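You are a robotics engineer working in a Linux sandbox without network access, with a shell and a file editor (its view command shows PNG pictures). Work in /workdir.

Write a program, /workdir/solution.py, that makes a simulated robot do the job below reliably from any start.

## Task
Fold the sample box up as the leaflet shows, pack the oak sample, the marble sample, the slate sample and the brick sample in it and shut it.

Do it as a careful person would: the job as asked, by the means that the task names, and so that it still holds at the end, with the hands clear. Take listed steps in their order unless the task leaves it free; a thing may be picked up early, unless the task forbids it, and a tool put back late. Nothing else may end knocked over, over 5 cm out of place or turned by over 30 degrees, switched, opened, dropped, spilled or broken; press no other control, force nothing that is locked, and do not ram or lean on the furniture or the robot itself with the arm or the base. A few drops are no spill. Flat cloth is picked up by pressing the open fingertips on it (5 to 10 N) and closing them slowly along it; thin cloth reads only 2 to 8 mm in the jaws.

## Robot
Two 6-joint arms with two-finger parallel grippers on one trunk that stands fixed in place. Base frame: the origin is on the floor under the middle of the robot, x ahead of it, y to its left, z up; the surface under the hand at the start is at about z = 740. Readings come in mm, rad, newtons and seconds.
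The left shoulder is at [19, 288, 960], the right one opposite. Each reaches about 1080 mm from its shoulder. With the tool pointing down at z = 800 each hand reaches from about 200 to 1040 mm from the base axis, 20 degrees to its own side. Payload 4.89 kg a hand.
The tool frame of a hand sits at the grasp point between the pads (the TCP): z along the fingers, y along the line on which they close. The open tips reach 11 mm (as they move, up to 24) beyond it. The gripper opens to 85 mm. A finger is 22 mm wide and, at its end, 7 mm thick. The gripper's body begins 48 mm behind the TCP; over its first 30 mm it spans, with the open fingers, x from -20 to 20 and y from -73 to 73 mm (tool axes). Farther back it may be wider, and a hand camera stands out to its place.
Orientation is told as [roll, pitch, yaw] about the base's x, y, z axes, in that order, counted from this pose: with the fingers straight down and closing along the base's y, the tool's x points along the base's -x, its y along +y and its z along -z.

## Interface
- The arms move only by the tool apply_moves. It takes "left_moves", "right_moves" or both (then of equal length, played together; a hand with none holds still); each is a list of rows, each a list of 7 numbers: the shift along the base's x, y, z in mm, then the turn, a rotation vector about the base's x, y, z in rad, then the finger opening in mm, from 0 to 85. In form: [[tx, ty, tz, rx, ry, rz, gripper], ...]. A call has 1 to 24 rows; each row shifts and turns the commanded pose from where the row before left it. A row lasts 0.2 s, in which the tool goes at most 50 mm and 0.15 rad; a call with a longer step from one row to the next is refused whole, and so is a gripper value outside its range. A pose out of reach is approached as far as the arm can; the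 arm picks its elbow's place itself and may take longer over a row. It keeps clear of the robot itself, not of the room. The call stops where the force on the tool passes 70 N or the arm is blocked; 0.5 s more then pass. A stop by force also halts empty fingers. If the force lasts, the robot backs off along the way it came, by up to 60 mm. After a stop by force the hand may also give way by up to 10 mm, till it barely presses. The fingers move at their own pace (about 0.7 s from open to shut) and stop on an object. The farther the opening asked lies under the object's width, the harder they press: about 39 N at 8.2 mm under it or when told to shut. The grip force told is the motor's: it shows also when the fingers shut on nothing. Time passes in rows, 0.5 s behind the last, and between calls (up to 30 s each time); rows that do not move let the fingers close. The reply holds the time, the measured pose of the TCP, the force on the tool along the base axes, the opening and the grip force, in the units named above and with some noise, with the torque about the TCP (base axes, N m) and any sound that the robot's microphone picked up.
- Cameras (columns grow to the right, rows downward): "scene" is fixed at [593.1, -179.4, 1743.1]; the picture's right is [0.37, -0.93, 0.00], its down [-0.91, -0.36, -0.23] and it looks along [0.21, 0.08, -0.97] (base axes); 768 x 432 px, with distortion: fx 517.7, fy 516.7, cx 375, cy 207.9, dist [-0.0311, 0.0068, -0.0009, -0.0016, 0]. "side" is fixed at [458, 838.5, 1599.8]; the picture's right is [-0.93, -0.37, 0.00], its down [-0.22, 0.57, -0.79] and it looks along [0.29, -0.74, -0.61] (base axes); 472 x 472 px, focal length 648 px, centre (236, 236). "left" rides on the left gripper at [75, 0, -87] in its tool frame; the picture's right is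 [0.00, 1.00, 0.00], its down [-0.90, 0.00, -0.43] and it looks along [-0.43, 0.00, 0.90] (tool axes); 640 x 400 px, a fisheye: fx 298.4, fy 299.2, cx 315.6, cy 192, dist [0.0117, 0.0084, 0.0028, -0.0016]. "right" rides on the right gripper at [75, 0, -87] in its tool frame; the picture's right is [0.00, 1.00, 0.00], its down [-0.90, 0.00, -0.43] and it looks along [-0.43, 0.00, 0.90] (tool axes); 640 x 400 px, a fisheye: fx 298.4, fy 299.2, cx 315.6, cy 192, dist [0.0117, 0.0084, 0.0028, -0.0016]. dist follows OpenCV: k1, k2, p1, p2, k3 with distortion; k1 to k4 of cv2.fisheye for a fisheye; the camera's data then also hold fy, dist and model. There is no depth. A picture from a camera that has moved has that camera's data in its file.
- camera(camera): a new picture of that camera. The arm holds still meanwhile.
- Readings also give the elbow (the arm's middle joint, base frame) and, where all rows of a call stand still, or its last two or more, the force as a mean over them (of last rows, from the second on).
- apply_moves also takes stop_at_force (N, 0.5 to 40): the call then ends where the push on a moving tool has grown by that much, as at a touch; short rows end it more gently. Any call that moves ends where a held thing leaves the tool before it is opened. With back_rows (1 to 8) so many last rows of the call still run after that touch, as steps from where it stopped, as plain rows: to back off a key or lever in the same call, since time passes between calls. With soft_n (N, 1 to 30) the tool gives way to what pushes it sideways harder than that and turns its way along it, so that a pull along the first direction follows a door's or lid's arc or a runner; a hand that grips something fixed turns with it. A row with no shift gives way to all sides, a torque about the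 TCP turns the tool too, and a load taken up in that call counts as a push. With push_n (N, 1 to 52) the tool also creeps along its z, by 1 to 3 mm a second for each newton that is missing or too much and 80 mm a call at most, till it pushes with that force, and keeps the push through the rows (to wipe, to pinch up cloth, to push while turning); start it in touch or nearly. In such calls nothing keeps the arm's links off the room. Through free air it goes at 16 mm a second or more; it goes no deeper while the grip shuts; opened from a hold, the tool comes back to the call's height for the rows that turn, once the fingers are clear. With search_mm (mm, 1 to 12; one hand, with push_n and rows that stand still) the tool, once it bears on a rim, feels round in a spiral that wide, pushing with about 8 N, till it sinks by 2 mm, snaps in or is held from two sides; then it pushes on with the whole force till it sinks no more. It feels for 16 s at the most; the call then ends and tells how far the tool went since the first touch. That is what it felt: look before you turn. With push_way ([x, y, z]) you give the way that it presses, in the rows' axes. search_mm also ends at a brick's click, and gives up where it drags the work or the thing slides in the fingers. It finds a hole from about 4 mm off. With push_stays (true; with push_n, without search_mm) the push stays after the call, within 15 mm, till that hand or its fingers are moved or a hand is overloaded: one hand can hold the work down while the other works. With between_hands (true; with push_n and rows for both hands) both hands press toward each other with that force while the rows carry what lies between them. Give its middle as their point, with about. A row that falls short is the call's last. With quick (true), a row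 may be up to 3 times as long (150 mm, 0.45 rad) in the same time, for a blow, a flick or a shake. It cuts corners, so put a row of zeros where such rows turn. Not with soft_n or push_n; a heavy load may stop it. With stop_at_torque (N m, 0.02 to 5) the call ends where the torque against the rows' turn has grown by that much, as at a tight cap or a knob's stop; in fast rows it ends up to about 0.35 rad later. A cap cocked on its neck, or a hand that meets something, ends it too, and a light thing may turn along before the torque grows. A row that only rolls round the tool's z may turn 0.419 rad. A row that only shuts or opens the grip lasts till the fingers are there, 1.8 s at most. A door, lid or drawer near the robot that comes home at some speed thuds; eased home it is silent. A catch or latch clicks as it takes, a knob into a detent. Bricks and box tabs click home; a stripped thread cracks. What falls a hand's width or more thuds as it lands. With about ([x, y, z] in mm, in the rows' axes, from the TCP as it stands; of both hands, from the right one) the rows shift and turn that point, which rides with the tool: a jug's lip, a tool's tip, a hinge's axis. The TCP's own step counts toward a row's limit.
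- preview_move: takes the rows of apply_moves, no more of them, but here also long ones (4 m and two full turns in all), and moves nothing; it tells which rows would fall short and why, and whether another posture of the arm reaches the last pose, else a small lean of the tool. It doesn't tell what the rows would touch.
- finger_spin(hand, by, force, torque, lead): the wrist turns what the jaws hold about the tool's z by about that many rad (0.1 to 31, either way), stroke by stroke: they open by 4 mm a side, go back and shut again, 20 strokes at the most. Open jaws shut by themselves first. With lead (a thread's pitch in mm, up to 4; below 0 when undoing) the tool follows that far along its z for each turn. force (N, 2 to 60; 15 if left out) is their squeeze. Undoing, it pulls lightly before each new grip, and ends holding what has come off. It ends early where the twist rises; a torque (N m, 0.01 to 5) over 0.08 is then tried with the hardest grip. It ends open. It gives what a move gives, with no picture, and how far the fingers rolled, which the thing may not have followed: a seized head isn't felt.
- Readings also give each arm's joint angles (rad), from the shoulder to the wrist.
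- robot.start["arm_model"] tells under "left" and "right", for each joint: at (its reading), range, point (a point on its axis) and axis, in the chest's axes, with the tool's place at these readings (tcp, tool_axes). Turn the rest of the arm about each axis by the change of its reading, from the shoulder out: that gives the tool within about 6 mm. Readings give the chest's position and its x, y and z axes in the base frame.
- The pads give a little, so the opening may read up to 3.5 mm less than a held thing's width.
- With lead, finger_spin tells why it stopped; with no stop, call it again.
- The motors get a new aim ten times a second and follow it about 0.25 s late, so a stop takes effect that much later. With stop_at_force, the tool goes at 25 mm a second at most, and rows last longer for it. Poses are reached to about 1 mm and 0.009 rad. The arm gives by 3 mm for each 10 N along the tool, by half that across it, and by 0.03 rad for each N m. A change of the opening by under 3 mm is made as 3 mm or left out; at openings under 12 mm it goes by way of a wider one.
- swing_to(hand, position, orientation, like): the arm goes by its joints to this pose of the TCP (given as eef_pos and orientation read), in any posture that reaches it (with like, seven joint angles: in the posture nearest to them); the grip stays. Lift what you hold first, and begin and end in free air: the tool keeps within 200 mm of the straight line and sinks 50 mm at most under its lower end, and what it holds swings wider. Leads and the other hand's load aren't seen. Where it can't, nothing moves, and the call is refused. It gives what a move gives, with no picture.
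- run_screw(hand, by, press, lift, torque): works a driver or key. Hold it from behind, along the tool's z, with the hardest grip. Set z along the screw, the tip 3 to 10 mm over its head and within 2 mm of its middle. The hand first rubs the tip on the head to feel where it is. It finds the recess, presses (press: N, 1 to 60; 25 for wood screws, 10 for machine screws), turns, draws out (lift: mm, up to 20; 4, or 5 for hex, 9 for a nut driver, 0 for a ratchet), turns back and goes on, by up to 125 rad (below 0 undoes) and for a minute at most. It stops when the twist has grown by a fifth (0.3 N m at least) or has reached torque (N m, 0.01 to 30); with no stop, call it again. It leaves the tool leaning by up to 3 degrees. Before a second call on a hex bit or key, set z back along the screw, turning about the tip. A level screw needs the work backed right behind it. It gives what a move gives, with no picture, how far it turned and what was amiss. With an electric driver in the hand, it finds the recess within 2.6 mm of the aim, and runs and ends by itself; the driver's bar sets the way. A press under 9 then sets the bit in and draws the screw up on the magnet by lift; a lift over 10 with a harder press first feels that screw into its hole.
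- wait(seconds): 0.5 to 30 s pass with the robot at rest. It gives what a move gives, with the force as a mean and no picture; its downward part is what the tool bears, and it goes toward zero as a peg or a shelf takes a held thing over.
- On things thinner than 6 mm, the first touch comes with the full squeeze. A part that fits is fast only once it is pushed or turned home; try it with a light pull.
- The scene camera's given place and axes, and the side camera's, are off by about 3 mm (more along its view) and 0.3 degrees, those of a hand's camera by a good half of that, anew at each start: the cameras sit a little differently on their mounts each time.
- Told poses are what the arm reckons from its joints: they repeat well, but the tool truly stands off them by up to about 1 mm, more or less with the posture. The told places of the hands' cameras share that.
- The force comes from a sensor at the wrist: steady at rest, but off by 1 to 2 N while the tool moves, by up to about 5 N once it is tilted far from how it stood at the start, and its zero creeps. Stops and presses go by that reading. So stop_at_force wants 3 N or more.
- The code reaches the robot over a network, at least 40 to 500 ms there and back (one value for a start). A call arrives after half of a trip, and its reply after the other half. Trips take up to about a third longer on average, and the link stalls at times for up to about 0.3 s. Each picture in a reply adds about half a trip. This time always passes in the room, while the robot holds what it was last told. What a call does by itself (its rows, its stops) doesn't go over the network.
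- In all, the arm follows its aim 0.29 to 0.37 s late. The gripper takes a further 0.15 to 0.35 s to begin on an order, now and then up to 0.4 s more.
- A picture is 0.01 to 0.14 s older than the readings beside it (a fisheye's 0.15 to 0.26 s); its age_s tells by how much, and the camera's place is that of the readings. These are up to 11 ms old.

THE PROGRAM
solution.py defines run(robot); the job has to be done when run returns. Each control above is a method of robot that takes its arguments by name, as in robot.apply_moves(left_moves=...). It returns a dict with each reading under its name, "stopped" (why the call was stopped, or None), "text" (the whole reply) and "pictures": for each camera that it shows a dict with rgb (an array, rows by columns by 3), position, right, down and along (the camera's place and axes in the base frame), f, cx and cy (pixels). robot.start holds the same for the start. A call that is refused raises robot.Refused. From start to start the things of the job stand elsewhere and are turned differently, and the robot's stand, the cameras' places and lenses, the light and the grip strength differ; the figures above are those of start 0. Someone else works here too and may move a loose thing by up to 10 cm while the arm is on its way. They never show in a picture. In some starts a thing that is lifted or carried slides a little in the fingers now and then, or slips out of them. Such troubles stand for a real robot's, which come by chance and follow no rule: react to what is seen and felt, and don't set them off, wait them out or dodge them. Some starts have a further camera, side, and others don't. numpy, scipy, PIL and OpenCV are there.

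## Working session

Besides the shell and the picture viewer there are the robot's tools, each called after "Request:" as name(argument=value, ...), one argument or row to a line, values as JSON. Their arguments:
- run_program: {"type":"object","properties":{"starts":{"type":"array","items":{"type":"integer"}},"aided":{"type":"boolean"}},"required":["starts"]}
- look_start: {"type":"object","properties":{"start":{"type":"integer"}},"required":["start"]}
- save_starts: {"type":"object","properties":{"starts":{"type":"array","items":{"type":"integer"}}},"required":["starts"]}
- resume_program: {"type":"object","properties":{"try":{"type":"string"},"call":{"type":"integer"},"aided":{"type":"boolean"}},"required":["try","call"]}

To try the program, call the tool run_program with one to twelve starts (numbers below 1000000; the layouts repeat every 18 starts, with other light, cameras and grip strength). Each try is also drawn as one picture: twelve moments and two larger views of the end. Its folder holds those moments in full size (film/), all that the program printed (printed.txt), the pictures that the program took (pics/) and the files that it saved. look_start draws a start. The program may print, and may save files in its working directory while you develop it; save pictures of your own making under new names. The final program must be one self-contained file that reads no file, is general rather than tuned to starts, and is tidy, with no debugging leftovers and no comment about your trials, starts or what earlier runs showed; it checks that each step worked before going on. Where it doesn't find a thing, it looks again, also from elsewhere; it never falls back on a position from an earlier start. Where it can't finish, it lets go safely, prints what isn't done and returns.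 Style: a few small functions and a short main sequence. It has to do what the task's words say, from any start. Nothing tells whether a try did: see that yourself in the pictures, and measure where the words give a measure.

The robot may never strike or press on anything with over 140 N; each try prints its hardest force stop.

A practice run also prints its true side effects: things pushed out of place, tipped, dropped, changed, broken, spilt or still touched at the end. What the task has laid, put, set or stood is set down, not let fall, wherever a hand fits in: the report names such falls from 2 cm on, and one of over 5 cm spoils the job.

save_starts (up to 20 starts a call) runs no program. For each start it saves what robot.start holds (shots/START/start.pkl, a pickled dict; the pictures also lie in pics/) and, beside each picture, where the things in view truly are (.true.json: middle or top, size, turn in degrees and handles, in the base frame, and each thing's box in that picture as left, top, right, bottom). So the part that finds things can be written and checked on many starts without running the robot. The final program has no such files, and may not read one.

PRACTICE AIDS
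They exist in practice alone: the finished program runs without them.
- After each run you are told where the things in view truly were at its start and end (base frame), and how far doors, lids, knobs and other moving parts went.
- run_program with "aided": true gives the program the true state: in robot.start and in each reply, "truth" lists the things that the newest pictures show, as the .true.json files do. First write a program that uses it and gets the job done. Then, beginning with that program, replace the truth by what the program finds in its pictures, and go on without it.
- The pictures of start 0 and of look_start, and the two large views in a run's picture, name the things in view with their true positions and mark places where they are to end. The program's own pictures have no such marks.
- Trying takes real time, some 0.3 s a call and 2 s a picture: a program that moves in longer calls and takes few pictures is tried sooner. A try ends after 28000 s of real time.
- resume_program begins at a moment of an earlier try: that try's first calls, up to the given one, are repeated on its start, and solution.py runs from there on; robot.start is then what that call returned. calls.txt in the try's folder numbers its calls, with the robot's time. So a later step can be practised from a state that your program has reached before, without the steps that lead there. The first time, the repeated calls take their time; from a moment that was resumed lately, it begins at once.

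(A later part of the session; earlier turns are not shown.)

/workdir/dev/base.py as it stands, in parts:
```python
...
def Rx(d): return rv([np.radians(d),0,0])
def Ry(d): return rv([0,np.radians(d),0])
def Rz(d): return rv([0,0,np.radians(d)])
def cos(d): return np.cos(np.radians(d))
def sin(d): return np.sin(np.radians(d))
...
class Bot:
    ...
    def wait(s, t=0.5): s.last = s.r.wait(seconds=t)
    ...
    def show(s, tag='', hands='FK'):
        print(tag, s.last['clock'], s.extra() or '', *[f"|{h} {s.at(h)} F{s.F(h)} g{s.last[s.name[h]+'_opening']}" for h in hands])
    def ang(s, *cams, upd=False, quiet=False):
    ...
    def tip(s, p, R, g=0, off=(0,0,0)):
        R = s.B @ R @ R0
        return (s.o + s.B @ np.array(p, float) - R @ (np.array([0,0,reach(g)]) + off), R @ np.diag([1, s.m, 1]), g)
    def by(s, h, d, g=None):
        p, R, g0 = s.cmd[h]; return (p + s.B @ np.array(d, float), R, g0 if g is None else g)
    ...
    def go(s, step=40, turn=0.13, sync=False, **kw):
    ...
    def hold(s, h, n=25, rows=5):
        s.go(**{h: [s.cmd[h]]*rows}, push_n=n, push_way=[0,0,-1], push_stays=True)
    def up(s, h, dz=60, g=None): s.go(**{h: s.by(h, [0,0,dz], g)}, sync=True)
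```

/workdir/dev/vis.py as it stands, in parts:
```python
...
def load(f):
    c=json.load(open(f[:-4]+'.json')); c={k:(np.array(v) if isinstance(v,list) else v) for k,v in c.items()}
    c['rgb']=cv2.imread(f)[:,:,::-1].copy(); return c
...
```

Request:
run_program(
  starts=[0],
  aided=true,
)

```text
start 0: the program ran to its end; ended at 106 s after 50 calls; force stops 0; side effects: sample box is still touched; picture: runs/013_start0/film.png
truly, at the start (base frame, mm): sample box middle [753.0, -121.0, 741.0], turned -12.0 degrees; oak sample middle [950.0, -18.0, 753.0], turned -87.0 degrees; sample box inside top [753.0, -119.0, 743.0], turned -12.0 degrees; marble sample middle [950.0, -97.0, 753.0], turned -94.0 degrees; slate sample middle [949.0, -176.0, 753.0], turned -92.0 degrees; brick sample middle [948.0, -255.0, 753.0], turned -85.0 degrees; sample box left lid wing middle [705.0, 115.0, 741.0], turned to 0.0 degrees (shut 90.0, open 0.0); sample box left back ear middle [673.0, 9.0, 741.0], turned to 0.0 degrees (shut 90.0, open 0.0); sample box lid middle [799.0, 92.0, 741.0], turned to 0.0 degrees (shut 90.0, open 0.0); sample box left side middle [649.0, -99.0, 741.0], turned to 0.0 degrees (shut 90.0, open 0.0); sample box back wall middle [776.0, -12.0, 741.0], turned to -0.0 degrees (shut 90.0, open 0.0); sample box lid flap middle [820.0, 191.0, 741.0], turned to 0.0 degrees (shut 90.0, open 0.0); sample box inner wall middle [720.0, -274.0, 741.0], turned to 0.0 degrees (shut 90.0, open 0.0); sample box wall top middle [725.0, -252.0, 741.0], turned to 0.0 degrees (shut 90.0, open 0.0); sample box front wall middle [730.0, -230.0, 741.0], turned to -0.0 degrees (shut 90.0, open 0.0); sample box left front ear middle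 [626.0, -208.0, 741.0], turned to 0.0 degrees (shut 90.0, open 0.0)
truly, at the end (base frame, mm): sample box middle [639.0, -83.0, 741.0], turned -4.0 degrees; oak sample middle [950.0, -18.0, 753.0], turned -87.0 degrees; sample box inside top [640.0, -81.0, 743.0], turned -4.0 degrees; marble sample middle [950.0, -97.0, 753.0], turned -94.0 degrees; slate sample middle [949.0, -176.0, 753.0], turned -92.0 degrees; brick sample middle [948.0, -255.0, 753.0], turned -85.0 degrees; sample box back wall middle [647.0, 28.0, 742.0], turned to 0.1 degrees (shut 90.0, open 0.0); sample box left back ear middle [556.0, 33.0, 760.0], turned to -1.1 degrees (shut 90.0, open 0.0); sample box left side middle [549.0, -77.0, 761.0], turned to 77.6 degrees (shut 90.0, open 0.0); sample box right back ear middle [752.0, 20.0, 744.0], turned to 1.1 degrees (shut 90.0, open 0.0); sample box right side middle [745.0, -90.0, 744.0], turned to 6.5 degrees (shut 90.0, open 0.0); sample box left front ear middle [567.0, -168.0, 766.0], turned to 86.7 degrees (shut 90.0, open 0.0); sample box lid middle [653.0, 134.0, 742.0], turned to -0.1 degrees (shut 90.0, open 0.0); sample box inner wall middle [631.0, -217.0, 791.0], turned to -0.0 degrees (shut 90.0, open 0.0); sample box front wall middle [633.0, -187.0, 756.0], turned to 49.2 degrees (shut 90.0, open 0.0); sample box wall top middle [632.0, -202.0, 774.0], turned to -0.0 degrees (shut 90.0, open 0.0)
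truly, parts that move: sample box left lid wing turns from 90 (shut) to 0 (open) degrees: 0 at the start, 0 to 0.1 on the way, 0.1 at the end; sample box left back ear turns from 90 (shut) to 0 (open) degrees: 0 at the start, -3.6 to 0 on the way, -1.1 at the end; sample box lid turns from 90 (shut) to 0 (open) degrees: 0 at the start, -0.1 to 0 on the way, -0.1 at the end; sample box left side turns from 90 (shut) to 0 (open) degrees: 0 at the start, 0 to 136 on the way, 77.6 at the end; sample box back wall turns from 90 (shut) to 0 (open) degrees: -0 at the start, -0 to 0.5 on the way, 0.1 at the end; sample box lid flap turns from 90 (shut) to 0 (open) degrees: 0 at the start, 0 to 0 on the way, 0 at the end; sample box inner wall turns from 90 (shut) to 0 (open) degrees: 0 at the start, 0 to 0 on the way, -0 at the end; sample box wall top turns from 90 (shut) to 0 (open) degrees: 0 at the start, 0 to 0 on the way, -0 at the end
    [753.0, -121.0, 741.0] -12.0 0 
dragged 9.2  |F [ 21.9 -44.5   2.8] F[ 2.  -2.7  6.6] g0.0 |K [ 31.9 163.4   3.1] F[ 3.5 -0.9  7.3] g0.0
    [653.0, -82.0, 742.0] -1.0 0 
    [650.0, -82.0, 758.0] -1.0 18 
under 17.5  |F [113.9 -31.7  10.6] F[-3.2 -0.6 -0.7] g0.0 |K [-120.4   53.5  -13.1] F[ 1.2 -0.4  0.2] g0.0
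    [640.0, -83.0, 749.0] -3.0 10 
down 24.4  |F [114.3 -31.7   9.9] F[-1.3 -1.  -3.4] g0.0 |K [-10.   48.3   9.1] F[-0.7 -2.2  6.9] g0.0
    [637.0, -84.0, 741.0] -4.0 0 Rside 6
over 38.6  |F [ 71.8 -32.3  17. ] F[-2.9 -0.6  0.1] g0.0 |K [ 4.1 50.5  3. ] F[-1.5 -0.8 24.5] g0.0
    [637.0, -84.0, 741.0] -4.0 0 Rside 6
    [638.0, -84.0, 741.0] -4.0 0 Rside 6
over 58.5  |F [-73.5 -32.3  19. ] F[-3.8 -0.4  5.5] g0.0 |K [ 4.8 50.6  3.2] F[ 1.7 -1.2 23.8] g0.0
    [639.0, -84.0, 741.0] -4.0 0 Lbear -4, Lfear -4, Lside 136, Rside 6
    [639.0, -84.0, 741.0] -4.0 0 Lbear -1, Lfear -1, Lside 80, Rside 6
ear 71.2  |F [-58.8 -62.5  14. ] F[ 0.1 -0.7  0.3] g0.0
    [639.0, -84.0, 741.0] -4.0 0 Lbear -1, Lfear 150, Lside 78, Rside 6
    [639.0, -84.0, 741.0] -4.0 0 Lbear -1, Lfear 87, Lside 78, Rside 6
ear 85.1  |F [ 59.2 -62.5  13.9] F[-0.8 -0.3  0.2] g0.0
    [639.0, -84.0, 741.0] -4.0 0 Lbear -1, Lfear 87, Lside 78, Rside 6
    [639.0, -84.0, 741.0] -4.0 0 Lbear -1, Lfear 87, Lside 78, Rside 6
under 91.8  |F [ -71.2 -120.4  -23.9] F[-3.4 -0.1 -1.1] g0.0
30 93.7  |F [ -70.9 -125.4    4.6] F[-0.5 -1.7 -4.7] g0.0
    [640.0, -83.0, 742.0] -4.0 0 fwall 35, Lbear -1, Lfear 87, Lside 78, Rbear 1, Rside 6
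60 95.9  |F [ -69.3 -115.    18.4] F[-1.  -2.4 -3.7] g0.0
    [639.0, -83.0, 741.0] -4.0 0 fwall 65, Lbear -1, Lfear 87, Lside 78, Rbear 1, Rside 6
88 98.0  |F [ -66.3 -100.9   27.7] F[-1.4 -2.7 -1.2] g0.0
    [639.0, -83.0, 741.0] -4.0 0 fwall 90, Lbear -1, Lfear 90, Lside 78, Rbear 1, Rside 6
    [639.0, -83.0, 741.0] -4.0 0 fwall 49, Lbear -1, Lfear 87, Lside 78, Rbear 1, Rside 6
```

```bash
cd /workdir; cat dev/base.py; echo ------; cat dev/steps.py; echo ------; cat dev/e8.py; echo -----; cat dev/vis.py; ls runs; cat runs/013_start0/calls.txt
```

```text
import numpy as np, cv2, json
from scipy.spatial.transform import Rotation as Rot
np.set_printoptions(precision=1, suppress=True, linewidth=160)
R0 = np.diag([-1.0, 1.0, -1.0])
def rv(v): return Rot.from_rotvec(v).as_matrix()
def Rx(d): return rv([np.radians(d),0,0])
def Ry(d): return rv([0,np.radians(d),0])
def Rz(d): return rv([0,0,np.radians(d)])
def cos(d): return np.cos(np.radians(d))
def sin(d): return np.sin(np.radians(d))
def reach(g): return 11 + np.sqrt(57.5**2 - (37 - (85.4 - g)/2)**2) - 44
HANDS = ('left', 'right')
class Bot:
    def __init__(s, robot, m=1):
        s.r = robot; s.last = robot.start; s.T = {}; s.m = m
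        s.name = {'F': 'right', 'K': 'left'} if m > 0 else {'F': 'left', 'K': 'right'}
        if 'left_eef_pos' not in s.last: s.last = robot.wait(seconds=0.5)
        s.cmd = {h: (*s.pose(h), min(85, max(0, round(s.last[s.name[h]+'_opening'])))) for h in 'FK'}
        s.frame(0, 0, 0)
    def pose(s, h):
        h = s.name[h]
        return np.array(s.last[h+'_eef_pos'], float), Rot.from_euler('xyz', s.last[h+'_orientation']).as_matrix() @ R0
    def F(s, h): return np.array(s.last[s.name[h]+'_ft_force']) @ s.B
    def wait(s, t=0.5): s.last = s.r.wait(seconds=t)
    def extra(s, rep=None):
        return [l[:130] for l in (rep or s.last)['text'].split('\n') if not l.startswith(('clock','left_','right_','chest','left joints','right joints','truth')) and 'as much as was asked' not in l]
    def at(s, h, off=(0,0,0)):
        p, R = s.pose(h); return (p + R @ (np.array([0,0,reach(s.cmd[h][2])]) + np.array(off)*[1,s.m,1]) - s.o) @ s.B
    def show(s, tag='', hands='FK'):
        print(tag, s.last['clock'], s.extra() or '', *[f"|{h} {s.at(h)} F{s.F(h)} g{s.last[s.name[h]+'_opening']}" for h in hands])
    def ang(s, *cams, upd=False, quiet=False):
        T = {}
        for cam in cams or ('scene',):
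            s.cam(s.name.get(cam, cam)); T.update({t['name'].replace('sample box ',''): t for t in s.rep['truth']})
        s.T.update(T); b = T.get('sample box', {})
        if upd and b:
            yaw = (b['yaw'] + 90) % 180 - 90; s.frame(*b['centre'][:2], yaw)
        short = lambda n: n.replace('left ','L').replace('right ','R').replace('front ','f').replace('back ','b').replace('lid wing','wing')
        if not quiet: print('   ', b.get('centre'), b.get('yaw'), b.get('tilt'), ', '.join(f"{short(n)} {t['now']:.0f}" for n, t in sorted(T.items()) if 'now' in t and abs(t['now']) > 0.5))
    def frame(s, x, y, yaw): s.o = np.array([x, y, 740.]); s.B = Rz(yaw) @ np.diag([1, s.m, 1])
    def tip(s, p, R, g=0, off=(0,0,0)):
        R = s.B @ R @ R0
        return (s.o + s.B @ np.array(p, float) - R @ (np.array([0,0,reach(g)]) + off), R @ np.diag([1, s.m, 1]), g)
    def by(s, h, d, g=None):
        p, R, g0 = s.cmd[h]; return (p + s.B @ np.array(d, float), R, g0 if g is None else g)
    def sync(s, *hands):
        for h in hands:
            p, R = s.pose(h); p0, Ra, g = s.cmd[h]
            s.cmd[h] = (p if np.linalg.norm(p - p0) > 1.3 else p0, R if Rot.from_matrix(R @ Ra.T).magnitude() > 0.012 else Ra, g)
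    def go(s, step=40, turn=0.13, sync=False, **kw):
        ways = {h: kw.pop(h) for h in 'FK' if h in kw}
        ways = {h: (w if isinstance(w, list) else [w]) for h, w in ways.items()}
        n = max(len(w) for w in ways.values())
        cur = dict(s.cmd); rows = {h: [] for h in ways}; poses = {h: [s.cmd[h]] for h in ways}
        for i in range(n):
            seg = {}; m = 1
            for h, w in ways.items():
                p, R, g = w[min(i, len(w)-1)]
                p0, Ra, g0 = cur[h]
                p = p0 if p is None else np.array(p, float); R = Ra if R is None else R; g = g0 if g is None else g
                d = p - p0; r = Rot.from_matrix(R @ Ra.T).as_rotvec()
                m = max(m, int(np.ceil(max(np.linalg.norm(d)/step, np.linalg.norm(r)/turn))))
                seg[h] = (d, r, g, p0, Ra); cur[h] = (p, R, g)
            for h, (d, r, g, p0, Ra) in seg.items():
                rows[h] += [[*map(float, d/m), *map(float, r/m), float(g)]] * m
                poses[h] += [(p0 + d*k/m, rv(r*k/m) @ Ra, g) for k in range(1, m+1)]
        N = len(next(iter(rows.values())))
        for i in range(0, N, 24):
            s.last = rep = s.r.apply_moves(**{s.name[h]+'_moves': rows[h][i:i+24] for h in rows}, **kw)
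            for h in rows:
                s.cmd[h] = poses[h][min(N, i+24)]
                if rep['stopped'] or 'push_n' in kw or np.linalg.norm(s.pose(h)[0] - s.cmd[h][0]) > 12: s.cmd[h] = (*s.pose(h), s.cmd[h][2])
            if s.extra(): print('   !!', s.extra())
            if rep['stopped']: break
        if sync: s.sync(*rows)
        return rep
    def cam(s, c):
        s.rep = s.r.camera(camera=c)
        return s.rep['pictures'][c]
    def hold(s, h, n=25, rows=5):
        s.go(**{h: [s.cmd[h]]*rows}, push_n=n, push_way=[0,0,-1], push_stays=True)
    def up(s, h, dz=60, g=None): s.go(**{h: s.by(h, [0,0,dz], g)}, sync=True)
------
LEAN = {'F': 1, 'K': -1}
def hold_at(b, h, x, y, n=25, lean=25, z=2.7):
    R = Rx(LEAN[h]*lean); off = (0, -7*LEAN[h], 0)
    b.go(**{h: [b.tip([x,y,70], R, 0, off), b.tip([x,y,z+8], R, 0, off)]}, sync=True)
    b.go(**{h: b.by(h, [0,0,-z-12])}, stop_at_force=3, step=3)
    b.hold(h, n)
def drag(b, goal):
    spots = {'F': [20,-50], 'K': [30,170]}
    P = lambda h, z: b.tip([*spots[h], z], Rx(LEAN[h]*15), 0, (0, -7*LEAN[h], 0))
    b.go(**{h: [P(h,80), P(h,6)] for h in 'FK'}, sync=True)
    o0, yaw0 = b.o[:2].copy(), np.degrees(np.arctan2(b.B[1,0], b.B[0,0]))
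    b.go(**{h: [b.cmd[h]]*4 for h in 'FK'}, push_n=8, push_way=[0,0,-1], push_stays=True)
    ways = {'F': [], 'K': []}
    for t in np.linspace(0,1,17)[1:]:
        b.frame(*(o0 + t*(np.array(goal[:2]) - o0)), yaw0 + t*(goal[2]-yaw0))
        for h in ways: ways[h].append(P(h, 2.7))
    b.go(**ways, push_n=8, push_way=[0,0,-1]); b.show('dragged')
    b.go(F=b.by('F',[0,0,60]), K=b.by('K',[0,0,60]), sync=True)
def side_pose(b, sx, a, r=30, y=-40, pitch=25):
    """the finger's leading edge on the outer face of a side folded by a"""
    R = Rx(15) @ Ry(sx*pitch)
    return b.tip([sx*(86.5 + r*cos(a) + 1.35*sin(a)), y, 1.35 + r*sin(a) - 1.35*cos(a)], R, 0, (sx*11, -7, 0))
def far_side(b, edge=600):
    RK = Rx(-20); off = (-11,7,0); piv = edge - b.o[0]
    RF = Rx(15) @ Ry(27); lead = (11,-7,0)
    b.go(K=[b.tip([-112,60,60], RK, 0, off), b.tip([-112,60,6], RK, 0, off)], F=[b.tip([145,-40,80], RF, 0, lead), b.tip([145,-40,14], RF, 0, lead)], sync=True)
    L = piv + 112
    b.go(K=b.tip([piv - L*cos(18),60,2.7 - L*sin(18)], RK, 0, off), step=4); b.ang('F')
    b.go(F=b.tip([104,-40,14], RF, 0, lead), step=10); b.show('under')
    b.go(K=[b.tip([-112,60,3], RK, 0, off)], step=5); b.ang('F')
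    b.go(K=[b.tip([-112,60,50], RK, 0, off), b.tip([-10,55,50], Rx(-25), 0, (0,7,0)), b.tip([-10,55,22], Rx(-25), 0, (0,7,0))])
    b.go(K=b.tip([-10,55,3], Rx(-25), 0, (0,7,0)), step=2); b.show('down')
    b.hold('K'); b.ang('F', upd=True)
    b.go(F=[side_pose(b, 1, a) for a in range(36,147,10)]); b.wait(8); b.show('over'); b.ang('F')
    b.go(F=[side_pose(b, 1, a) for a in range(125,60,-15)] + [b.tip([110,-40,70], RF, 0, lead)]); b.ang('F', upd=True)
def near_side(b):
    R = Rx(15) @ Ry(-25); lead = (-11,-7,0)
    b.go(F=[b.tip([-140,-40,70], R, 0, lead), b.tip([-140,-40,-30], R, 0, lead), b.tip([-116,-40,-24], R, 0, lead)], sync=True)
    b.go(F=[side_pose(b, -1, a) for a in range(-34,147,10)]); b.wait(8); b.show('over'); b.ang('F')
    b.go(F=[side_pose(b, -1, a) for a in range(125,60,-15)] + [b.tip([-110,-40,70], R, 0, lead)]); b.ang('F', upd=True)
def ear(b, h, sx, peak=155, t=3):
    sy = -LEAN[h]; R = Rx(LEAN[h]*10)
    def P(a, z=14):
        d = np.array([-sx*sin(a), sy*cos(a)]); n = np.array([sx*cos(a), sy*sin(a)])
        gap = 1.35 + 11*abs(n[0]) + 10*abs(n[1])
        return b.tip([*(np.array([sx*88, sy*88]) + 36*d + gap*n), z], R)
    b.go(**{h: [P(-20,70), P(-20)]}, sync=True)
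    b.go(**{h: [P(a) for a in np.linspace(-20,peak,16)[1:]]}); b.wait(t); b.show('ear', h); b.ang(h)
    b.go(**{h: [P(a) for a in np.linspace(peak,60,6)[1:]] + [P(60,70)]}); b.ang(h)

def wall_pose(b, h, a, r=27, x=-70):
    """the finger, reaching in from the table's edge, on the outer face of an end wall folded by a"""
    sy = -LEAN[h]; R = Rz(-sy*30) @ Ry(-55)
    return b.tip([x, sy*(91.5 + r*cos(a) + 1.35*sin(a)), 1.35 + r*sin(a) - 1.35*cos(a)], R, 0, (-11*max(0,cos(a)), -sy*7, 0))
def front_wall(b):
    p0 = wall_pose(b, 'F', -40); far = (p0[0] + b.B @ [-50,0,0], p0[1], 0)
    b.go(F=[(far[0] + [0,0,100], far[1], 0), far, p0], sync=True); b.show('under', 'F')
    for A in (30, 60, 88):
        b.go(F=[wall_pose(b, 'F', a) for a in np.linspace(A-30 if A > 30 else -30, A, 5)]); b.show(str(A), 'F'); b.ang('F')
    b.wait(3)
    b.go(F=[wall_pose(b, 'F', a) for a in (70,50,30)] + [far]); b.go(F=b.by('F',[0,-40,130])); b.ang('F', upd=True)
------
def run(robot):
    b = Bot(robot); b.ang(upd=True)
    drag(b, (638,-80,1.5)); b.ang(upd=True)
    far_side(b); near_side(b)
    ear(b, 'F', -1); ear(b, 'F', 1)
    front_wall(b)
-----
import numpy as np, cv2, json
def load(f):
    c=json.load(open(f[:-4]+'.json')); c={k:(np.array(v) if isinstance(v,list) else v) for k,v in c.items()}
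    c['rgb']=cv2.imread(f)[:,:,::-1].copy(); return c
def project(c,P):
    d=np.asarray(P,float)-c['position']
    x,y,z=d@c['right'],d@c['down'],d@c['along']
    if c.get('model')=='fisheye':
        r=np.hypot(x,y)+1e-9; t=np.arctan2(r,z); k=c['dist']
        s=t*(1+k[0]*t**2+k[1]*t**4+k[2]*t**6+k[3]*t**8)/r
        u,v=x*s,y*s
    else:
        u,v=x/z,y/z
        if 'dist' in c:
            k1,k2,p1,p2,k3=c['dist']; r2=u*u+v*v; s=1+k1*r2+k2*r2**2+k3*r2**3
            u,v=u*s+2*p1*u*v+p2*(r2+2*u*u), v*s+p1*(r2+2*v*v)+2*p2*u*v
    return np.stack([c['cx']+c['f']*u,c['cy']+c.get('fy',c['f'])*v],-1)
def rect(c,o,ex,ey,xr,yr,res):
    X,Y=np.meshgrid(np.arange(*xr,res),np.arange(*yr,res))
    P=np.array(o)+X[...,None]*np.array(ex)+Y[...,None]*np.array(ey)
    uv=project(c,P).astype(np.float32)
    return cv2.remap(c['rgb'],uv[...,0],uv[...,1],cv2.INTER_CUBIC)
def gridlines(im,xr,yr,res,step=10):
    im=im.copy(); o=im.copy()
    for x in np.arange(np.ceil(xr[0]/step)*step,xr[1],step):
        u=int(round((x-xr[0])/res)); cv2.line(o,(u,0),(u,im.shape[0]),(0,0,255) if x%50==0 else (0,255,255),1)
        if x%50==0: cv2.putText(im,str(int(x)),(u+2,12),0,0.45,(255,0,0),1)
    for y in np.arange(np.ceil(yr[0]/step)*step,yr[1],step):
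        u=int(round((y-yr[0])/res)); cv2.line(o,(0,u),(im.shape[1],u),(0,0,255) if y%50==0 else (0,255,255),1)
        if y%50==0: cv2.putText(im,str(int(y)),(2,u-2),0,0.45,(255,0,0),1)
    return cv2.addWeighted(im,0.8,o,0.2,0)
def save(f,im): cv2.imwrite(f,im[:,:,::-1])
002_start0
003_start2
004_start2
005_start2
006_start2
007_start2
008_start2
009_start2
010_start2
011_start2
012_start0
013_start0
1 0.1 s camera
2 3.4 s apply_moves
3 5.1 s apply_moves
4 9.2 s apply_moves
5 10.5 s apply_moves
6 10.7 s camera
7 13.2 s apply_moves
8 15.3 s apply_moves
9 15.5 s camera
10 17.5 s apply_moves
11 19.2 s apply_moves
12 19.4 s camera
13 21.6 s apply_moves
14 24.4 s apply_moves
15 26.3 s apply_moves
16 26.5 s camera
17 29.9 s apply_moves
18 38.6 s wait
19 38.8 s camera
20 41.4 s apply_moves
21 41.6 s camera
22 44.9 s apply_moves
23 49.8 s apply_moves
24 58.5 s wait
25 58.7 s camera
26 61.1 s apply_moves
27 61.3 s camera
28 63.5 s apply_moves
29 67.5 s apply_moves
30 71.2 s wait
31 71.5 s camera
32 74.8 s apply_moves
33 75.0 s camera
34 77.4 s apply_moves
35 81.4 s apply_moves
36 85.1 s wait
37 85.4 s camera
38 87.8 s apply_moves
39 88.0 s camera
40 91.8 s apply_moves
41 93.7 s apply_moves
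42 93.9 s camera
43 95.9 s apply_moves
44 96.1 s camera
45 98.0 s apply_moves
46 98.3 s camera
47 102.1 s wait
48 104.0 s apply_moves
49 105.7 s apply_moves
50 105.9 s camera
```

View /workdir/start0/pics/000_scene.png

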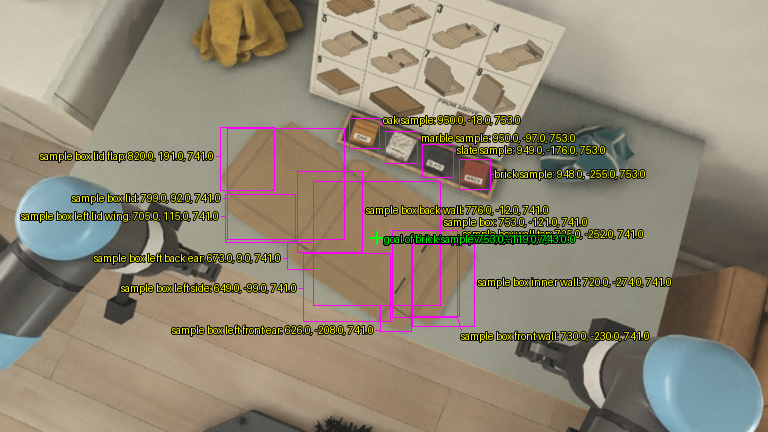

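View /workdir/start0/pics/000_side.png

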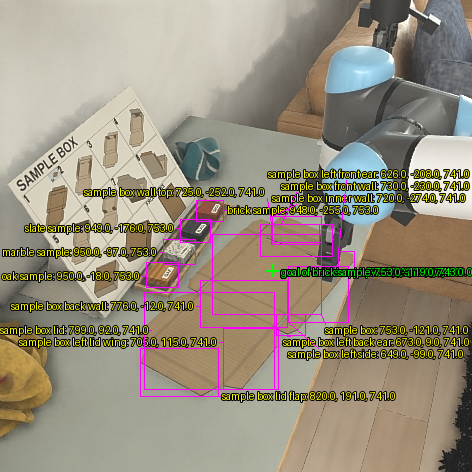

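```bash
cd /workdir; cat runs/013_start0/printed.txt | cut -c1-220; cat dev/mk.sh; python -c "
import json
for t in json.load(open('shots/0/pics/000_scene.true.json')): print(t)
" | cut -c1-330 | head -30
```

```text
    [753.0, -121.0, 741.0] -12.0 0 
dragged 9.2  |F [ 21.9 -44.5   2.8] F[ 2.  -2.7  6.6] g0.0 |K [ 31.9 163.4   3.1] F[ 3.5 -0.9  7.3] g0.0
    [653.0, -82.0, 742.0] -1.0 0 
    [650.0, -82.0, 758.0] -1.0 18 
under 17.5  |F [113.9 -31.7  10.6] F[-3.2 -0.6 -0.7] g0.0 |K [-120.4   53.5  -13.1] F[ 1.2 -0.4  0.2] g0.0
    [640.0, -83.0, 749.0] -3.0 10 
down 24.4  |F [114.3 -31.7   9.9] F[-1.3 -1.  -3.4] g0.0 |K [-10.   48.3   9.1] F[-0.7 -2.2  6.9] g0.0
    [637.0, -84.0, 741.0] -4.0 0 Rside 6
over 38.6  |F [ 71.8 -32.3  17. ] F[-2.9 -0.6  0.1] g0.0 |K [ 4.1 50.5  3. ] F[-1.5 -0.8 24.5] g0.0
    [637.0, -84.0, 741.0] -4.0 0 Rside 6
    [638.0, -84.0, 741.0] -4.0 0 Rside 6
over 58.5  |F [-73.5 -32.3  19. ] F[-3.8 -0.4  5.5] g0.0 |K [ 4.8 50.6  3.2] F[ 1.7 -1.2 23.8] g0.0
    [639.0, -84.0, 741.0] -4.0 0 Lbear -4, Lfear -4, Lside 136, Rside 6
    [639.0, -84.0, 741.0] -4.0 0 Lbear -1, Lfear -1, Lside 80, Rside 6
ear 71.2  |F [-58.8 -62.5  14. ] F[ 0.1 -0.7  0.3] g0.0
    [639.0, -84.0, 741.0] -4.0 0 Lbear -1, Lfear 150, Lside 78, Rside 6
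    [639.0, -84.0, 741.0] -4.0 0 Lbear -1, Lfear 87, Lside 78, Rside 6
ear 85.1  |F [ 59.2 -62.5  13.9] F[-0.8 -0.3  0.2] g0.0
    [639.0, -84.0, 741.0] -4.0 0 Lbear -1, Lfear 87, Lside 78, Rside 6
    [639.0, -84.0, 741.0] -4.0 0 Lbear -1, Lfear 87, Lside 78, Rside 6
under 91.8  |F [ -71.2 -120.4  -23.9] F[-3.4 -0.1 -1.1] g0.0
30 93.7  |F [ -70.9 -125.4    4.6] F[-0.5 -1.7 -4.7] g0.0
    [640.0, -83.0, 742.0] -4.0 0 fwall 35, Lbear -1, Lfear 87, Lside 78, Rbear 1, Rside 6
60 95.9  |F [ -69.3 -115.    18.4] F[-1.  -2.4 -3.7] g0.0
    [639.0, -83.0, 741.0] -4.0 0 fwall 65, Lbear -1, Lfear 87, Lside 78, Rbear 1, Rside 6
88 98.0  |F [ -66.3 -100.9   27.7] F[-1.4 -2.7 -1.2] g0.0
    [639.0, -83.0, 741.0] -4.0 0 fwall 90, Lbear -1, Lfear 90, Lside 78, Rbear 1, Rside 6
    [639.0, -83.0, 741.0] -4.0 0 fwall 49, Lbear -1, Lfear 87, Lside 78, Rbear 1, Rside 6
#!/bin/bash
cd /workdir/dev; cat base.py "$@" > ../solution.py
time_s
things
```

```bash
cd /workdir; cat > dev/s2.py <<'EOF'
LEAN = {'F': 1, 'K': -1}
def hold_at(b, h, x, y, n=25, lean=25, z=2.7):
    R = Rx(LEAN[h]*lean); off = (0, -7*LEAN[h], 0)
    b.go(**{h: [b.tip([x,y,70], R, 0, off), b.tip([x,y,z+8], R, 0, off)]}, sync=True)
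    b.go(**{h: b.by(h, [0,0,-z-12])}, stop_at_force=3, step=3)
    b.hold(h, n)
def arc(r, a, t=1.35):
    """(outward, up) of a point on the outer face of a panel folded by a, from its hinge"""
    return r*cos(a) + t*sin(a), 1.35 + r*sin(a) - t*cos(a)
def far_side(b, edge=600):
    RK = Ry(-25); piv = edge - b.o[0]; yk = 40
    K = lambda x, z: b.tip([x, yk, z], RK, 85, (11,0,0))
    RF = Ry(27) @ Rz(90)
    F = lambda x, z, g=56: b.tip([x, -40, z], RF, g, (0,-g/2,0))
    b.go(K=[K(-112,60), K(-112,6)], F=[F(140,80), F(140,4.5)], sync=True); b.show('ready')
    L = piv + 112
    b.go(K=K(piv - L*cos(8.5), 2.7 - L*sin(8.5)), step=4); b.ang('F')
    b.go(F=F(113,4.5), step=10); b.show('under')
    b.go(K=[K(-112,6)], step=4); b.ang('F')
    b.go(K=[K(-112,45), K(-20,45), K(-20,12)])
    b.go(K=K(-20,2), step=2); b.show('down')
    b.hold('K'); b.ang('F', upd=True)
    P = lambda a, g=24: F(86.5 + arc(30,a)[0], arc(30,a)[1], g)
    b.go(F=[P(a, 56) for a in (20,30,40,50,60)]); b.show('60'); b.ang('F')
    b.go(F=[P(a, max(24, 56 - (a-60)//2)) for a in range(70,141,10)]); b.wait(8); b.show('over'); b.ang('F')
    b.go(F=[P(a) for a in range(125,60,-15)] + [F(115,70,24)]); b.ang('F', upd=True)
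EOF
cat > dev/e9.py <<'EOF'
def run(robot):
    b = Bot(robot); b.ang(upd=True)
    far_side(b)
EOF
dev/mk.sh s2.py e9.py
```

```text
(no output)
```

Request:
resume_program(
  try="013_start0",
  call=5,
  aided=true,
)

```text
start 0: the program ran to its end; ended at 43 s after 18 calls; force stops 0; side effects: sample box is still touched; picture: runs/014_start0/film.png
truly, at the start (base frame, mm): sample box middle [753.0, -121.0, 741.0], turned -12.0 degrees; oak sample middle [950.0, -18.0, 753.0], turned -87.0 degrees; sample box inside top [753.0, -119.0, 743.0], turned -12.0 degrees; marble sample middle [950.0, -97.0, 753.0], turned -94.0 degrees; slate sample middle [949.0, -176.0, 753.0], turned -92.0 degrees; brick sample middle [948.0, -255.0, 753.0], turned -85.0 degrees; sample box left lid wing middle [705.0, 115.0, 741.0], turned to 0.0 degrees (shut 90.0, open 0.0); sample box left back ear middle [673.0, 9.0, 741.0], turned to 0.0 degrees (shut 90.0, open 0.0); sample box lid middle [799.0, 92.0, 741.0], turned to 0.0 degrees (shut 90.0, open 0.0); sample box left side middle [649.0, -99.0, 741.0], turned to 0.0 degrees (shut 90.0, open 0.0); sample box back wall middle [776.0, -12.0, 741.0], turned to -0.0 degrees (shut 90.0, open 0.0); sample box lid flap middle [820.0, 191.0, 741.0], turned to 0.0 degrees (shut 90.0, open 0.0); sample box inner wall middle [720.0, -274.0, 741.0], turned to 0.0 degrees (shut 90.0, open 0.0); sample box wall top middle [725.0, -252.0, 741.0], turned to 0.0 degrees (shut 90.0, open 0.0); sample box front wall middle [730.0, -230.0, 741.0], turned to -0.0 degrees (shut 90.0, open 0.0); sample box left front ear middle [626.0, -208.0, 741.0], turned to 0.0 degrees (shut 90.0, open 0.0)
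truly, at the end (base frame, mm): sample box middle [647.0, -83.0, 741.0], turned -3.0 degrees; oak sample middle [950.0, -18.0, 753.0], turned -87.0 degrees; sample box inside top [647.0, -82.0, 743.0], turned -3.0 degrees; marble sample middle [950.0, -97.0, 753.0], turned -94.0 degrees; slate sample middle [949.0, -176.0, 753.0], turned -92.0 degrees; brick sample middle [948.0, -255.0, 753.0], turned -85.0 degrees; sample box back wall middle [653.0, 28.0, 741.0], turned to 0.0 degrees (shut 90.0, open 0.0); sample box right side middle [739.0, -88.0, 761.0], turned to 75.1 degrees (shut 90.0, open 0.0); sample box left side middle [541.0, -78.0, 742.0], turned to 0.0 degrees (shut 90.0, open 0.0); sample box right front ear middle [733.0, -200.0, 760.0], turned to 0.0 degrees (shut 90.0, open 0.0); sample box left back ear middle [547.0, 32.0, 742.0], turned to 0.0 degrees (shut 90.0, open 0.0); sample box right back ear middle [744.0, 23.0, 760.0], turned to 0.0 degrees (shut 90.0, open 0.0); sample box front wall middle [642.0, -195.0, 742.0], turned to 0.0 degrees (shut 90.0, open 0.0); sample box wall top middle [641.0, -217.0, 742.0], turned to -0.0 degrees (shut 90.0, open 0.0); sample box lid middle [658.0, 134.0, 742.0], turned to -0.0 degrees (shut 90.0, open 0.0); sample box left front ear middle [536.0, -191.0, 742.0], turned to 0.0 degrees (shut 90.0, open 0.0)
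truly, parts that move: sample box left lid wing turns from 90 (shut) to 0 (open) degrees: 0 at the start, 0 to 0.1 on the way, 0.1 at the end; sample box left back ear turns from 90 (shut) to 0 (open) degrees: 0 at the start, 0 to 0 on the way, 0 at the end; sample box lid turns from 90 (shut) to 0 (open) degrees: 0 at the start, 0 to 0 on the way, -0 at the end; sample box left side turns from 90 (shut) to 0 (open) degrees: 0 at the start, 0 to 0 on the way, 0 at the end; sample box back wall turns from 90 (shut) to 0 (open) degrees: -0 at the start, -0 to -0 on the way, 0 at the end; sample box lid flap turns from 90 (shut) to 0 (open) degrees: 0 at the start, 0 to 0 on the way, 0 at the end; sample box inner wall turns from 90 (shut) to 0 (open) degrees: 0 at the start, 0 to 0 on the way, -0 at the end; sample box wall top turns from 90 (shut) to 0 (open) degrees: 0 at the start, 0 to 0 on the way, -0 at the end
    [653.0, -82.0, 742.0] -1.0 0 
ready 14.5  |F [115.2 -40.1  17.3] F[-2.5 -0.3 -0.2] g56.1 |K [-101.    39.4   11.1] F[-2.4 -0.5 -0.2] g85.2
    [652.0, -82.0, 750.0] -1.0 9 
under 18.1  |F [ 88.6 -39.6  17.2] F[-1.9 -0.4 -0.7] g56.1 |K [-100.4   39.9   -0.9] F[-1.6 -0.4  0.5] g85.2
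    [651.0, -82.0, 748.0] -1.0 7 
down 23.9  |F [ 88.8 -39.7  17. ] F[-1.4 -0.8 -2.4] g56.1 |K [-8.7 39.9 10.2] F[-3.2  0.2  6. ] g85.2
    [649.0, -82.0, 743.0] -2.0 2 Rside 13
60 28.0  |F [ 78.8 -39.9  38.3] F[ 1.4 -1.3 -6.1] g56.7 |K [-5.6 38.7  7.9] F[-4.6  0.9 23.7] g85.5
    [647.0, -83.0, 743.0] -3.0 2 Rside 50
over 39.5  |F [ 55.3 -39.8  30.5] F[ 0.1 -1.4  3.9] g24.0 |K [-5.8 38.3  6.8] F[-5.5  0.1 23.6] g85.5
    [647.0, -83.0, 741.0] -3.0 0 Rside 128
    [647.0, -83.0, 741.0] -3.0 0 Rside 75
```

```bash
cd /workdir; cat >> dev/s2.py <<'EOF'
def side_pose(b, sx, a, r=30, y=-40, pitch=25):
    R = Rx(15) @ Ry(sx*pitch); o, u = arc(r, a)
    return b.tip([sx*(86.5 + o), y, u], R, 0, (sx*11, -7, 0))
def near_side(b):
    R = Rx(15) @ Ry(-25); lead = (-11,-7,0)
    b.go(F=[b.tip([-140,-40,70], R, 0, lead), b.tip([-140,-40,-30], R, 0, lead), b.tip([-116,-40,-24], R, 0, lead)], sync=True)
    b.go(F=[side_pose(b, -1, a) for a in range(-34,147,10)]); b.wait(8); b.show('over'); b.ang('F')
    b.go(F=[side_pose(b, -1, a) for a in range(125,60,-15)] + [b.tip([-110,-40,70], R, 0, lead)]); b.ang('F', upd=True)
def ear(b, h, sx, peak=155, t=3):
    sy = -LEAN[h]; R = Rx(LEAN[h]*10)
    def P(a, z=14):
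        d = np.array([-sx*sin(a), sy*cos(a)]); n = np.array([sx*cos(a), sy*sin(a)])
        gap = 1.35 + 11*abs(n[0]) + 10*abs(n[1])
        return b.tip([*(np.array([sx*88, sy*88]) + 36*d + gap*n), z], R)
    b.go(**{h: [P(-20,70), P(-20)]}, sync=True)
    b.go(**{h: [P(a) for a in np.linspace(-20,peak,16)[1:]]}); b.wait(t)
    b.go(**{h: [P(a) for a in np.linspace(peak,60,6)[1:]] + [P(60,70)]}); b.ang(h)
def wall_pose(b, h, a, r=27, x=-70):
    sy = -LEAN[h]; R = Rz(-sy*30) @ Ry(-55); o, u = arc(r, a)
    return b.tip([x, sy*(91.5 + o), u], R, 0, (-11*max(0,cos(a)), -sy*7, 0))
def end_wall(b, h, t=8):
    p0 = wall_pose(b, h, -40); far = (p0[0] + b.B @ [-50,0,0], p0[1], 0)
    b.go(**{h: [(far[0] + [0,0,100], far[1], 0), far, p0]}, sync=True)
    b.go(**{h: [wall_pose(b, h, a) for a in np.linspace(-30, 88, 14)]}); b.wait(t); b.show('up', h); b.ang(h)
    b.go(**{h: [wall_pose(b, h, a) for a in (70,50,30)] + [far]}); b.go(**{h: b.by(h,[0,-LEAN[h]*40,130])}); b.ang(h, upd=True)
EOF
cat > dev/e9.py <<'EOF'
def run(robot):
    b = Bot(robot); b.ang('F', upd=True)
    b.up('K'); b.go(K=b.by('K',[0,30,20],0)); hold_at(b, 'K', 0, 50)
    near_side(b); ear(b, 'F', -1); ear(b, 'F', 1); end_wall(b, 'F')
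EOF
dev/mk.sh s2.py e9.py
```

```text
(no output)
```

Request:
resume_program(
  try="014_start0",
  call=23,
  aided=true,
)

```text
start 0: the program ran to its end; ended at 119 s after 29 calls; force stops 0; side effects: sample box is still touched; picture: runs/015_start0/film.png
truly, at the start (base frame, mm): sample box middle [753.0, -121.0, 741.0], turned -12.0 degrees; oak sample middle [950.0, -18.0, 753.0], turned -87.0 degrees; sample box inside top [753.0, -119.0, 743.0], turned -12.0 degrees; marble sample middle [950.0, -97.0, 753.0], turned -94.0 degrees; slate sample middle [949.0, -176.0, 753.0], turned -92.0 degrees; brick sample middle [948.0, -255.0, 753.0], turned -85.0 degrees; sample box left lid wing middle [705.0, 115.0, 741.0], turned to 0.0 degrees (shut 90.0, open 0.0); sample box left back ear middle [673.0, 9.0, 741.0], turned to 0.0 degrees (shut 90.0, open 0.0); sample box lid middle [799.0, 92.0, 741.0], turned to 0.0 degrees (shut 90.0, open 0.0); sample box left side middle [649.0, -99.0, 741.0], turned to 0.0 degrees (shut 90.0, open 0.0); sample box back wall middle [776.0, -12.0, 741.0], turned to -0.0 degrees (shut 90.0, open 0.0); sample box lid flap middle [820.0, 191.0, 741.0], turned to 0.0 degrees (shut 90.0, open 0.0); sample box inner wall middle [720.0, -274.0, 741.0], turned to 0.0 degrees (shut 90.0, open 0.0); sample box wall top middle [725.0, -252.0, 741.0], turned to 0.0 degrees (shut 90.0, open 0.0); sample box front wall middle [730.0, -230.0, 741.0], turned to -0.0 degrees (shut 90.0, open 0.0); sample box left front ear middle [626.0, -208.0, 741.0], turned to 0.0 degrees (shut 90.0, open 0.0)
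truly, at the end (base frame, mm): sample box middle [650.0, -84.0, 741.0], turned -2.0 degrees; oak sample middle [950.0, -18.0, 753.0], turned -87.0 degrees; sample box inside top [650.0, -82.0, 743.0], turned -2.0 degrees; marble sample middle [950.0, -97.0, 753.0], turned -94.0 degrees; slate sample middle [949.0, -176.0, 753.0], turned -92.0 degrees; brick sample middle [948.0, -255.0, 753.0], turned -85.0 degrees; sample box back wall middle [654.0, 27.0, 742.0], turned to 0.1 degrees (shut 90.0, open 0.0); sample box left side middle [559.0, -80.0, 761.0], turned to 77.6 degrees (shut 90.0, open 0.0); sample box right side middle [742.0, -88.0, 760.0], turned to 72.3 degrees (shut 90.0, open 0.0); sample box right back ear middle [746.0, 23.0, 760.0], turned to 0.0 degrees (shut 90.0, open 0.0); sample box left back ear middle [563.0, 30.0, 760.0], turned to -1.2 degrees (shut 90.0, open 0.0); sample box left front ear middle [579.0, -171.0, 766.0], turned to 85.4 degrees (shut 90.0, open 0.0); sample box inner wall middle [645.0, -215.0, 793.0], turned to -0.0 degrees (shut 90.0, open 0.0); sample box front wall middle [646.0, -188.0, 757.0], turned to 51.9 degrees (shut 90.0, open 0.0); sample box right front ear middle [716.0, -176.0, 767.0], turned to 86.6 degrees (shut 90.0, open 0.0); sample box lid middle [658.0, 133.0, 742.0], turned to -0.1 degrees (shut 90.0, open 0.0)
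truly, parts that move: sample box left lid wing turns from 90 (shut) to 0 (open) degrees: 0 at the start, 0 to 0.1 on the way, 0.1 at the end; sample box left back ear turns from 90 (shut) to 0 (open) degrees: 0 at the start, -2.8 to 0 on the way, -1.2 at the end; sample box lid turns from 90 (shut) to 0 (open) degrees: 0 at the start, -0.1 to 0 on the way, -0.1 at the end; sample box left side turns from 90 (shut) to 0 (open) degrees: 0 at the start, 0 to 135.6 on the way, 77.6 at the end; sample box back wall turns from 90 (shut) to 0 (open) degrees: -0 at the start, -0 to 0.1 on the way, 0.1 at the end; sample box lid flap turns from 90 (shut) to 0 (open) degrees: 0 at the start, 0 to 0 on the way, 0 at the end; sample box inner wall turns from 90 (shut) to 0 (open) degrees: 0 at the start, 0 to 0 on the way, -0 at the end; sample box wall top turns from 90 (shut) to 0 (open) degrees: 0 at the start, 0 to 1.1 on the way, 1.1 at the end
    [647.0, -83.0, 741.0] -3.0 0 Rside 75
over 69.9  |F [-72.5 -31.9  19.4] F[-2.8  1.1  6.9] g0.0 |K [ 2.6 43.2  3.1] F[ 0.6  0.3 23.9] g0.0
    [649.0, -84.0, 741.0] -2.0 0 Lbear -3, Lfear -3, Lside 136, Rside 75
    [649.0, -84.0, 741.0] -2.0 0 Lbear -1, Lfear -1, Lside 80, Rside 75
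    [649.0, -84.0, 741.0] -2.0 0 Lbear -1, Lfear 85, Lside 78, Rside 75
    [649.0, -84.0, 741.0] -2.0 0 Lbear -1, Lfear 85, Lside 78, Rfear 87, Rside 72
up 114.8  |F [ -65.4 -100.4   27.7] F[-1.8 -3.5 -0.6] g0.0
    [650.0, -84.0, 741.0] -2.0 0 fwall 91, Lbear -1, Lfear 93, Lside 78, Rfear 92, Rside 72, wall top 1
    [650.0, -84.0, 741.0] -2.0 0 fwall 52, Lbear -1, Lfear 85, Lside 78, Rfear 87, Rside 72
```

```bash
cd /workdir; tail -4 runs/014_start0/calls.txt
```

```text
20 39.5 s wait
21 39.8 s camera
22 42.4 s apply_moves
23 42.6 s camera
```

```bash
cd /workdir; tail -3 runs/015_start0/calls.txt; ls runs/015_start0/pics | tail -4
```

```text
50 117.1 s apply_moves
51 118.9 s apply_moves
52 119.2 s camera
066_right.json
066_right.png
069_right.json
069_right.png
```

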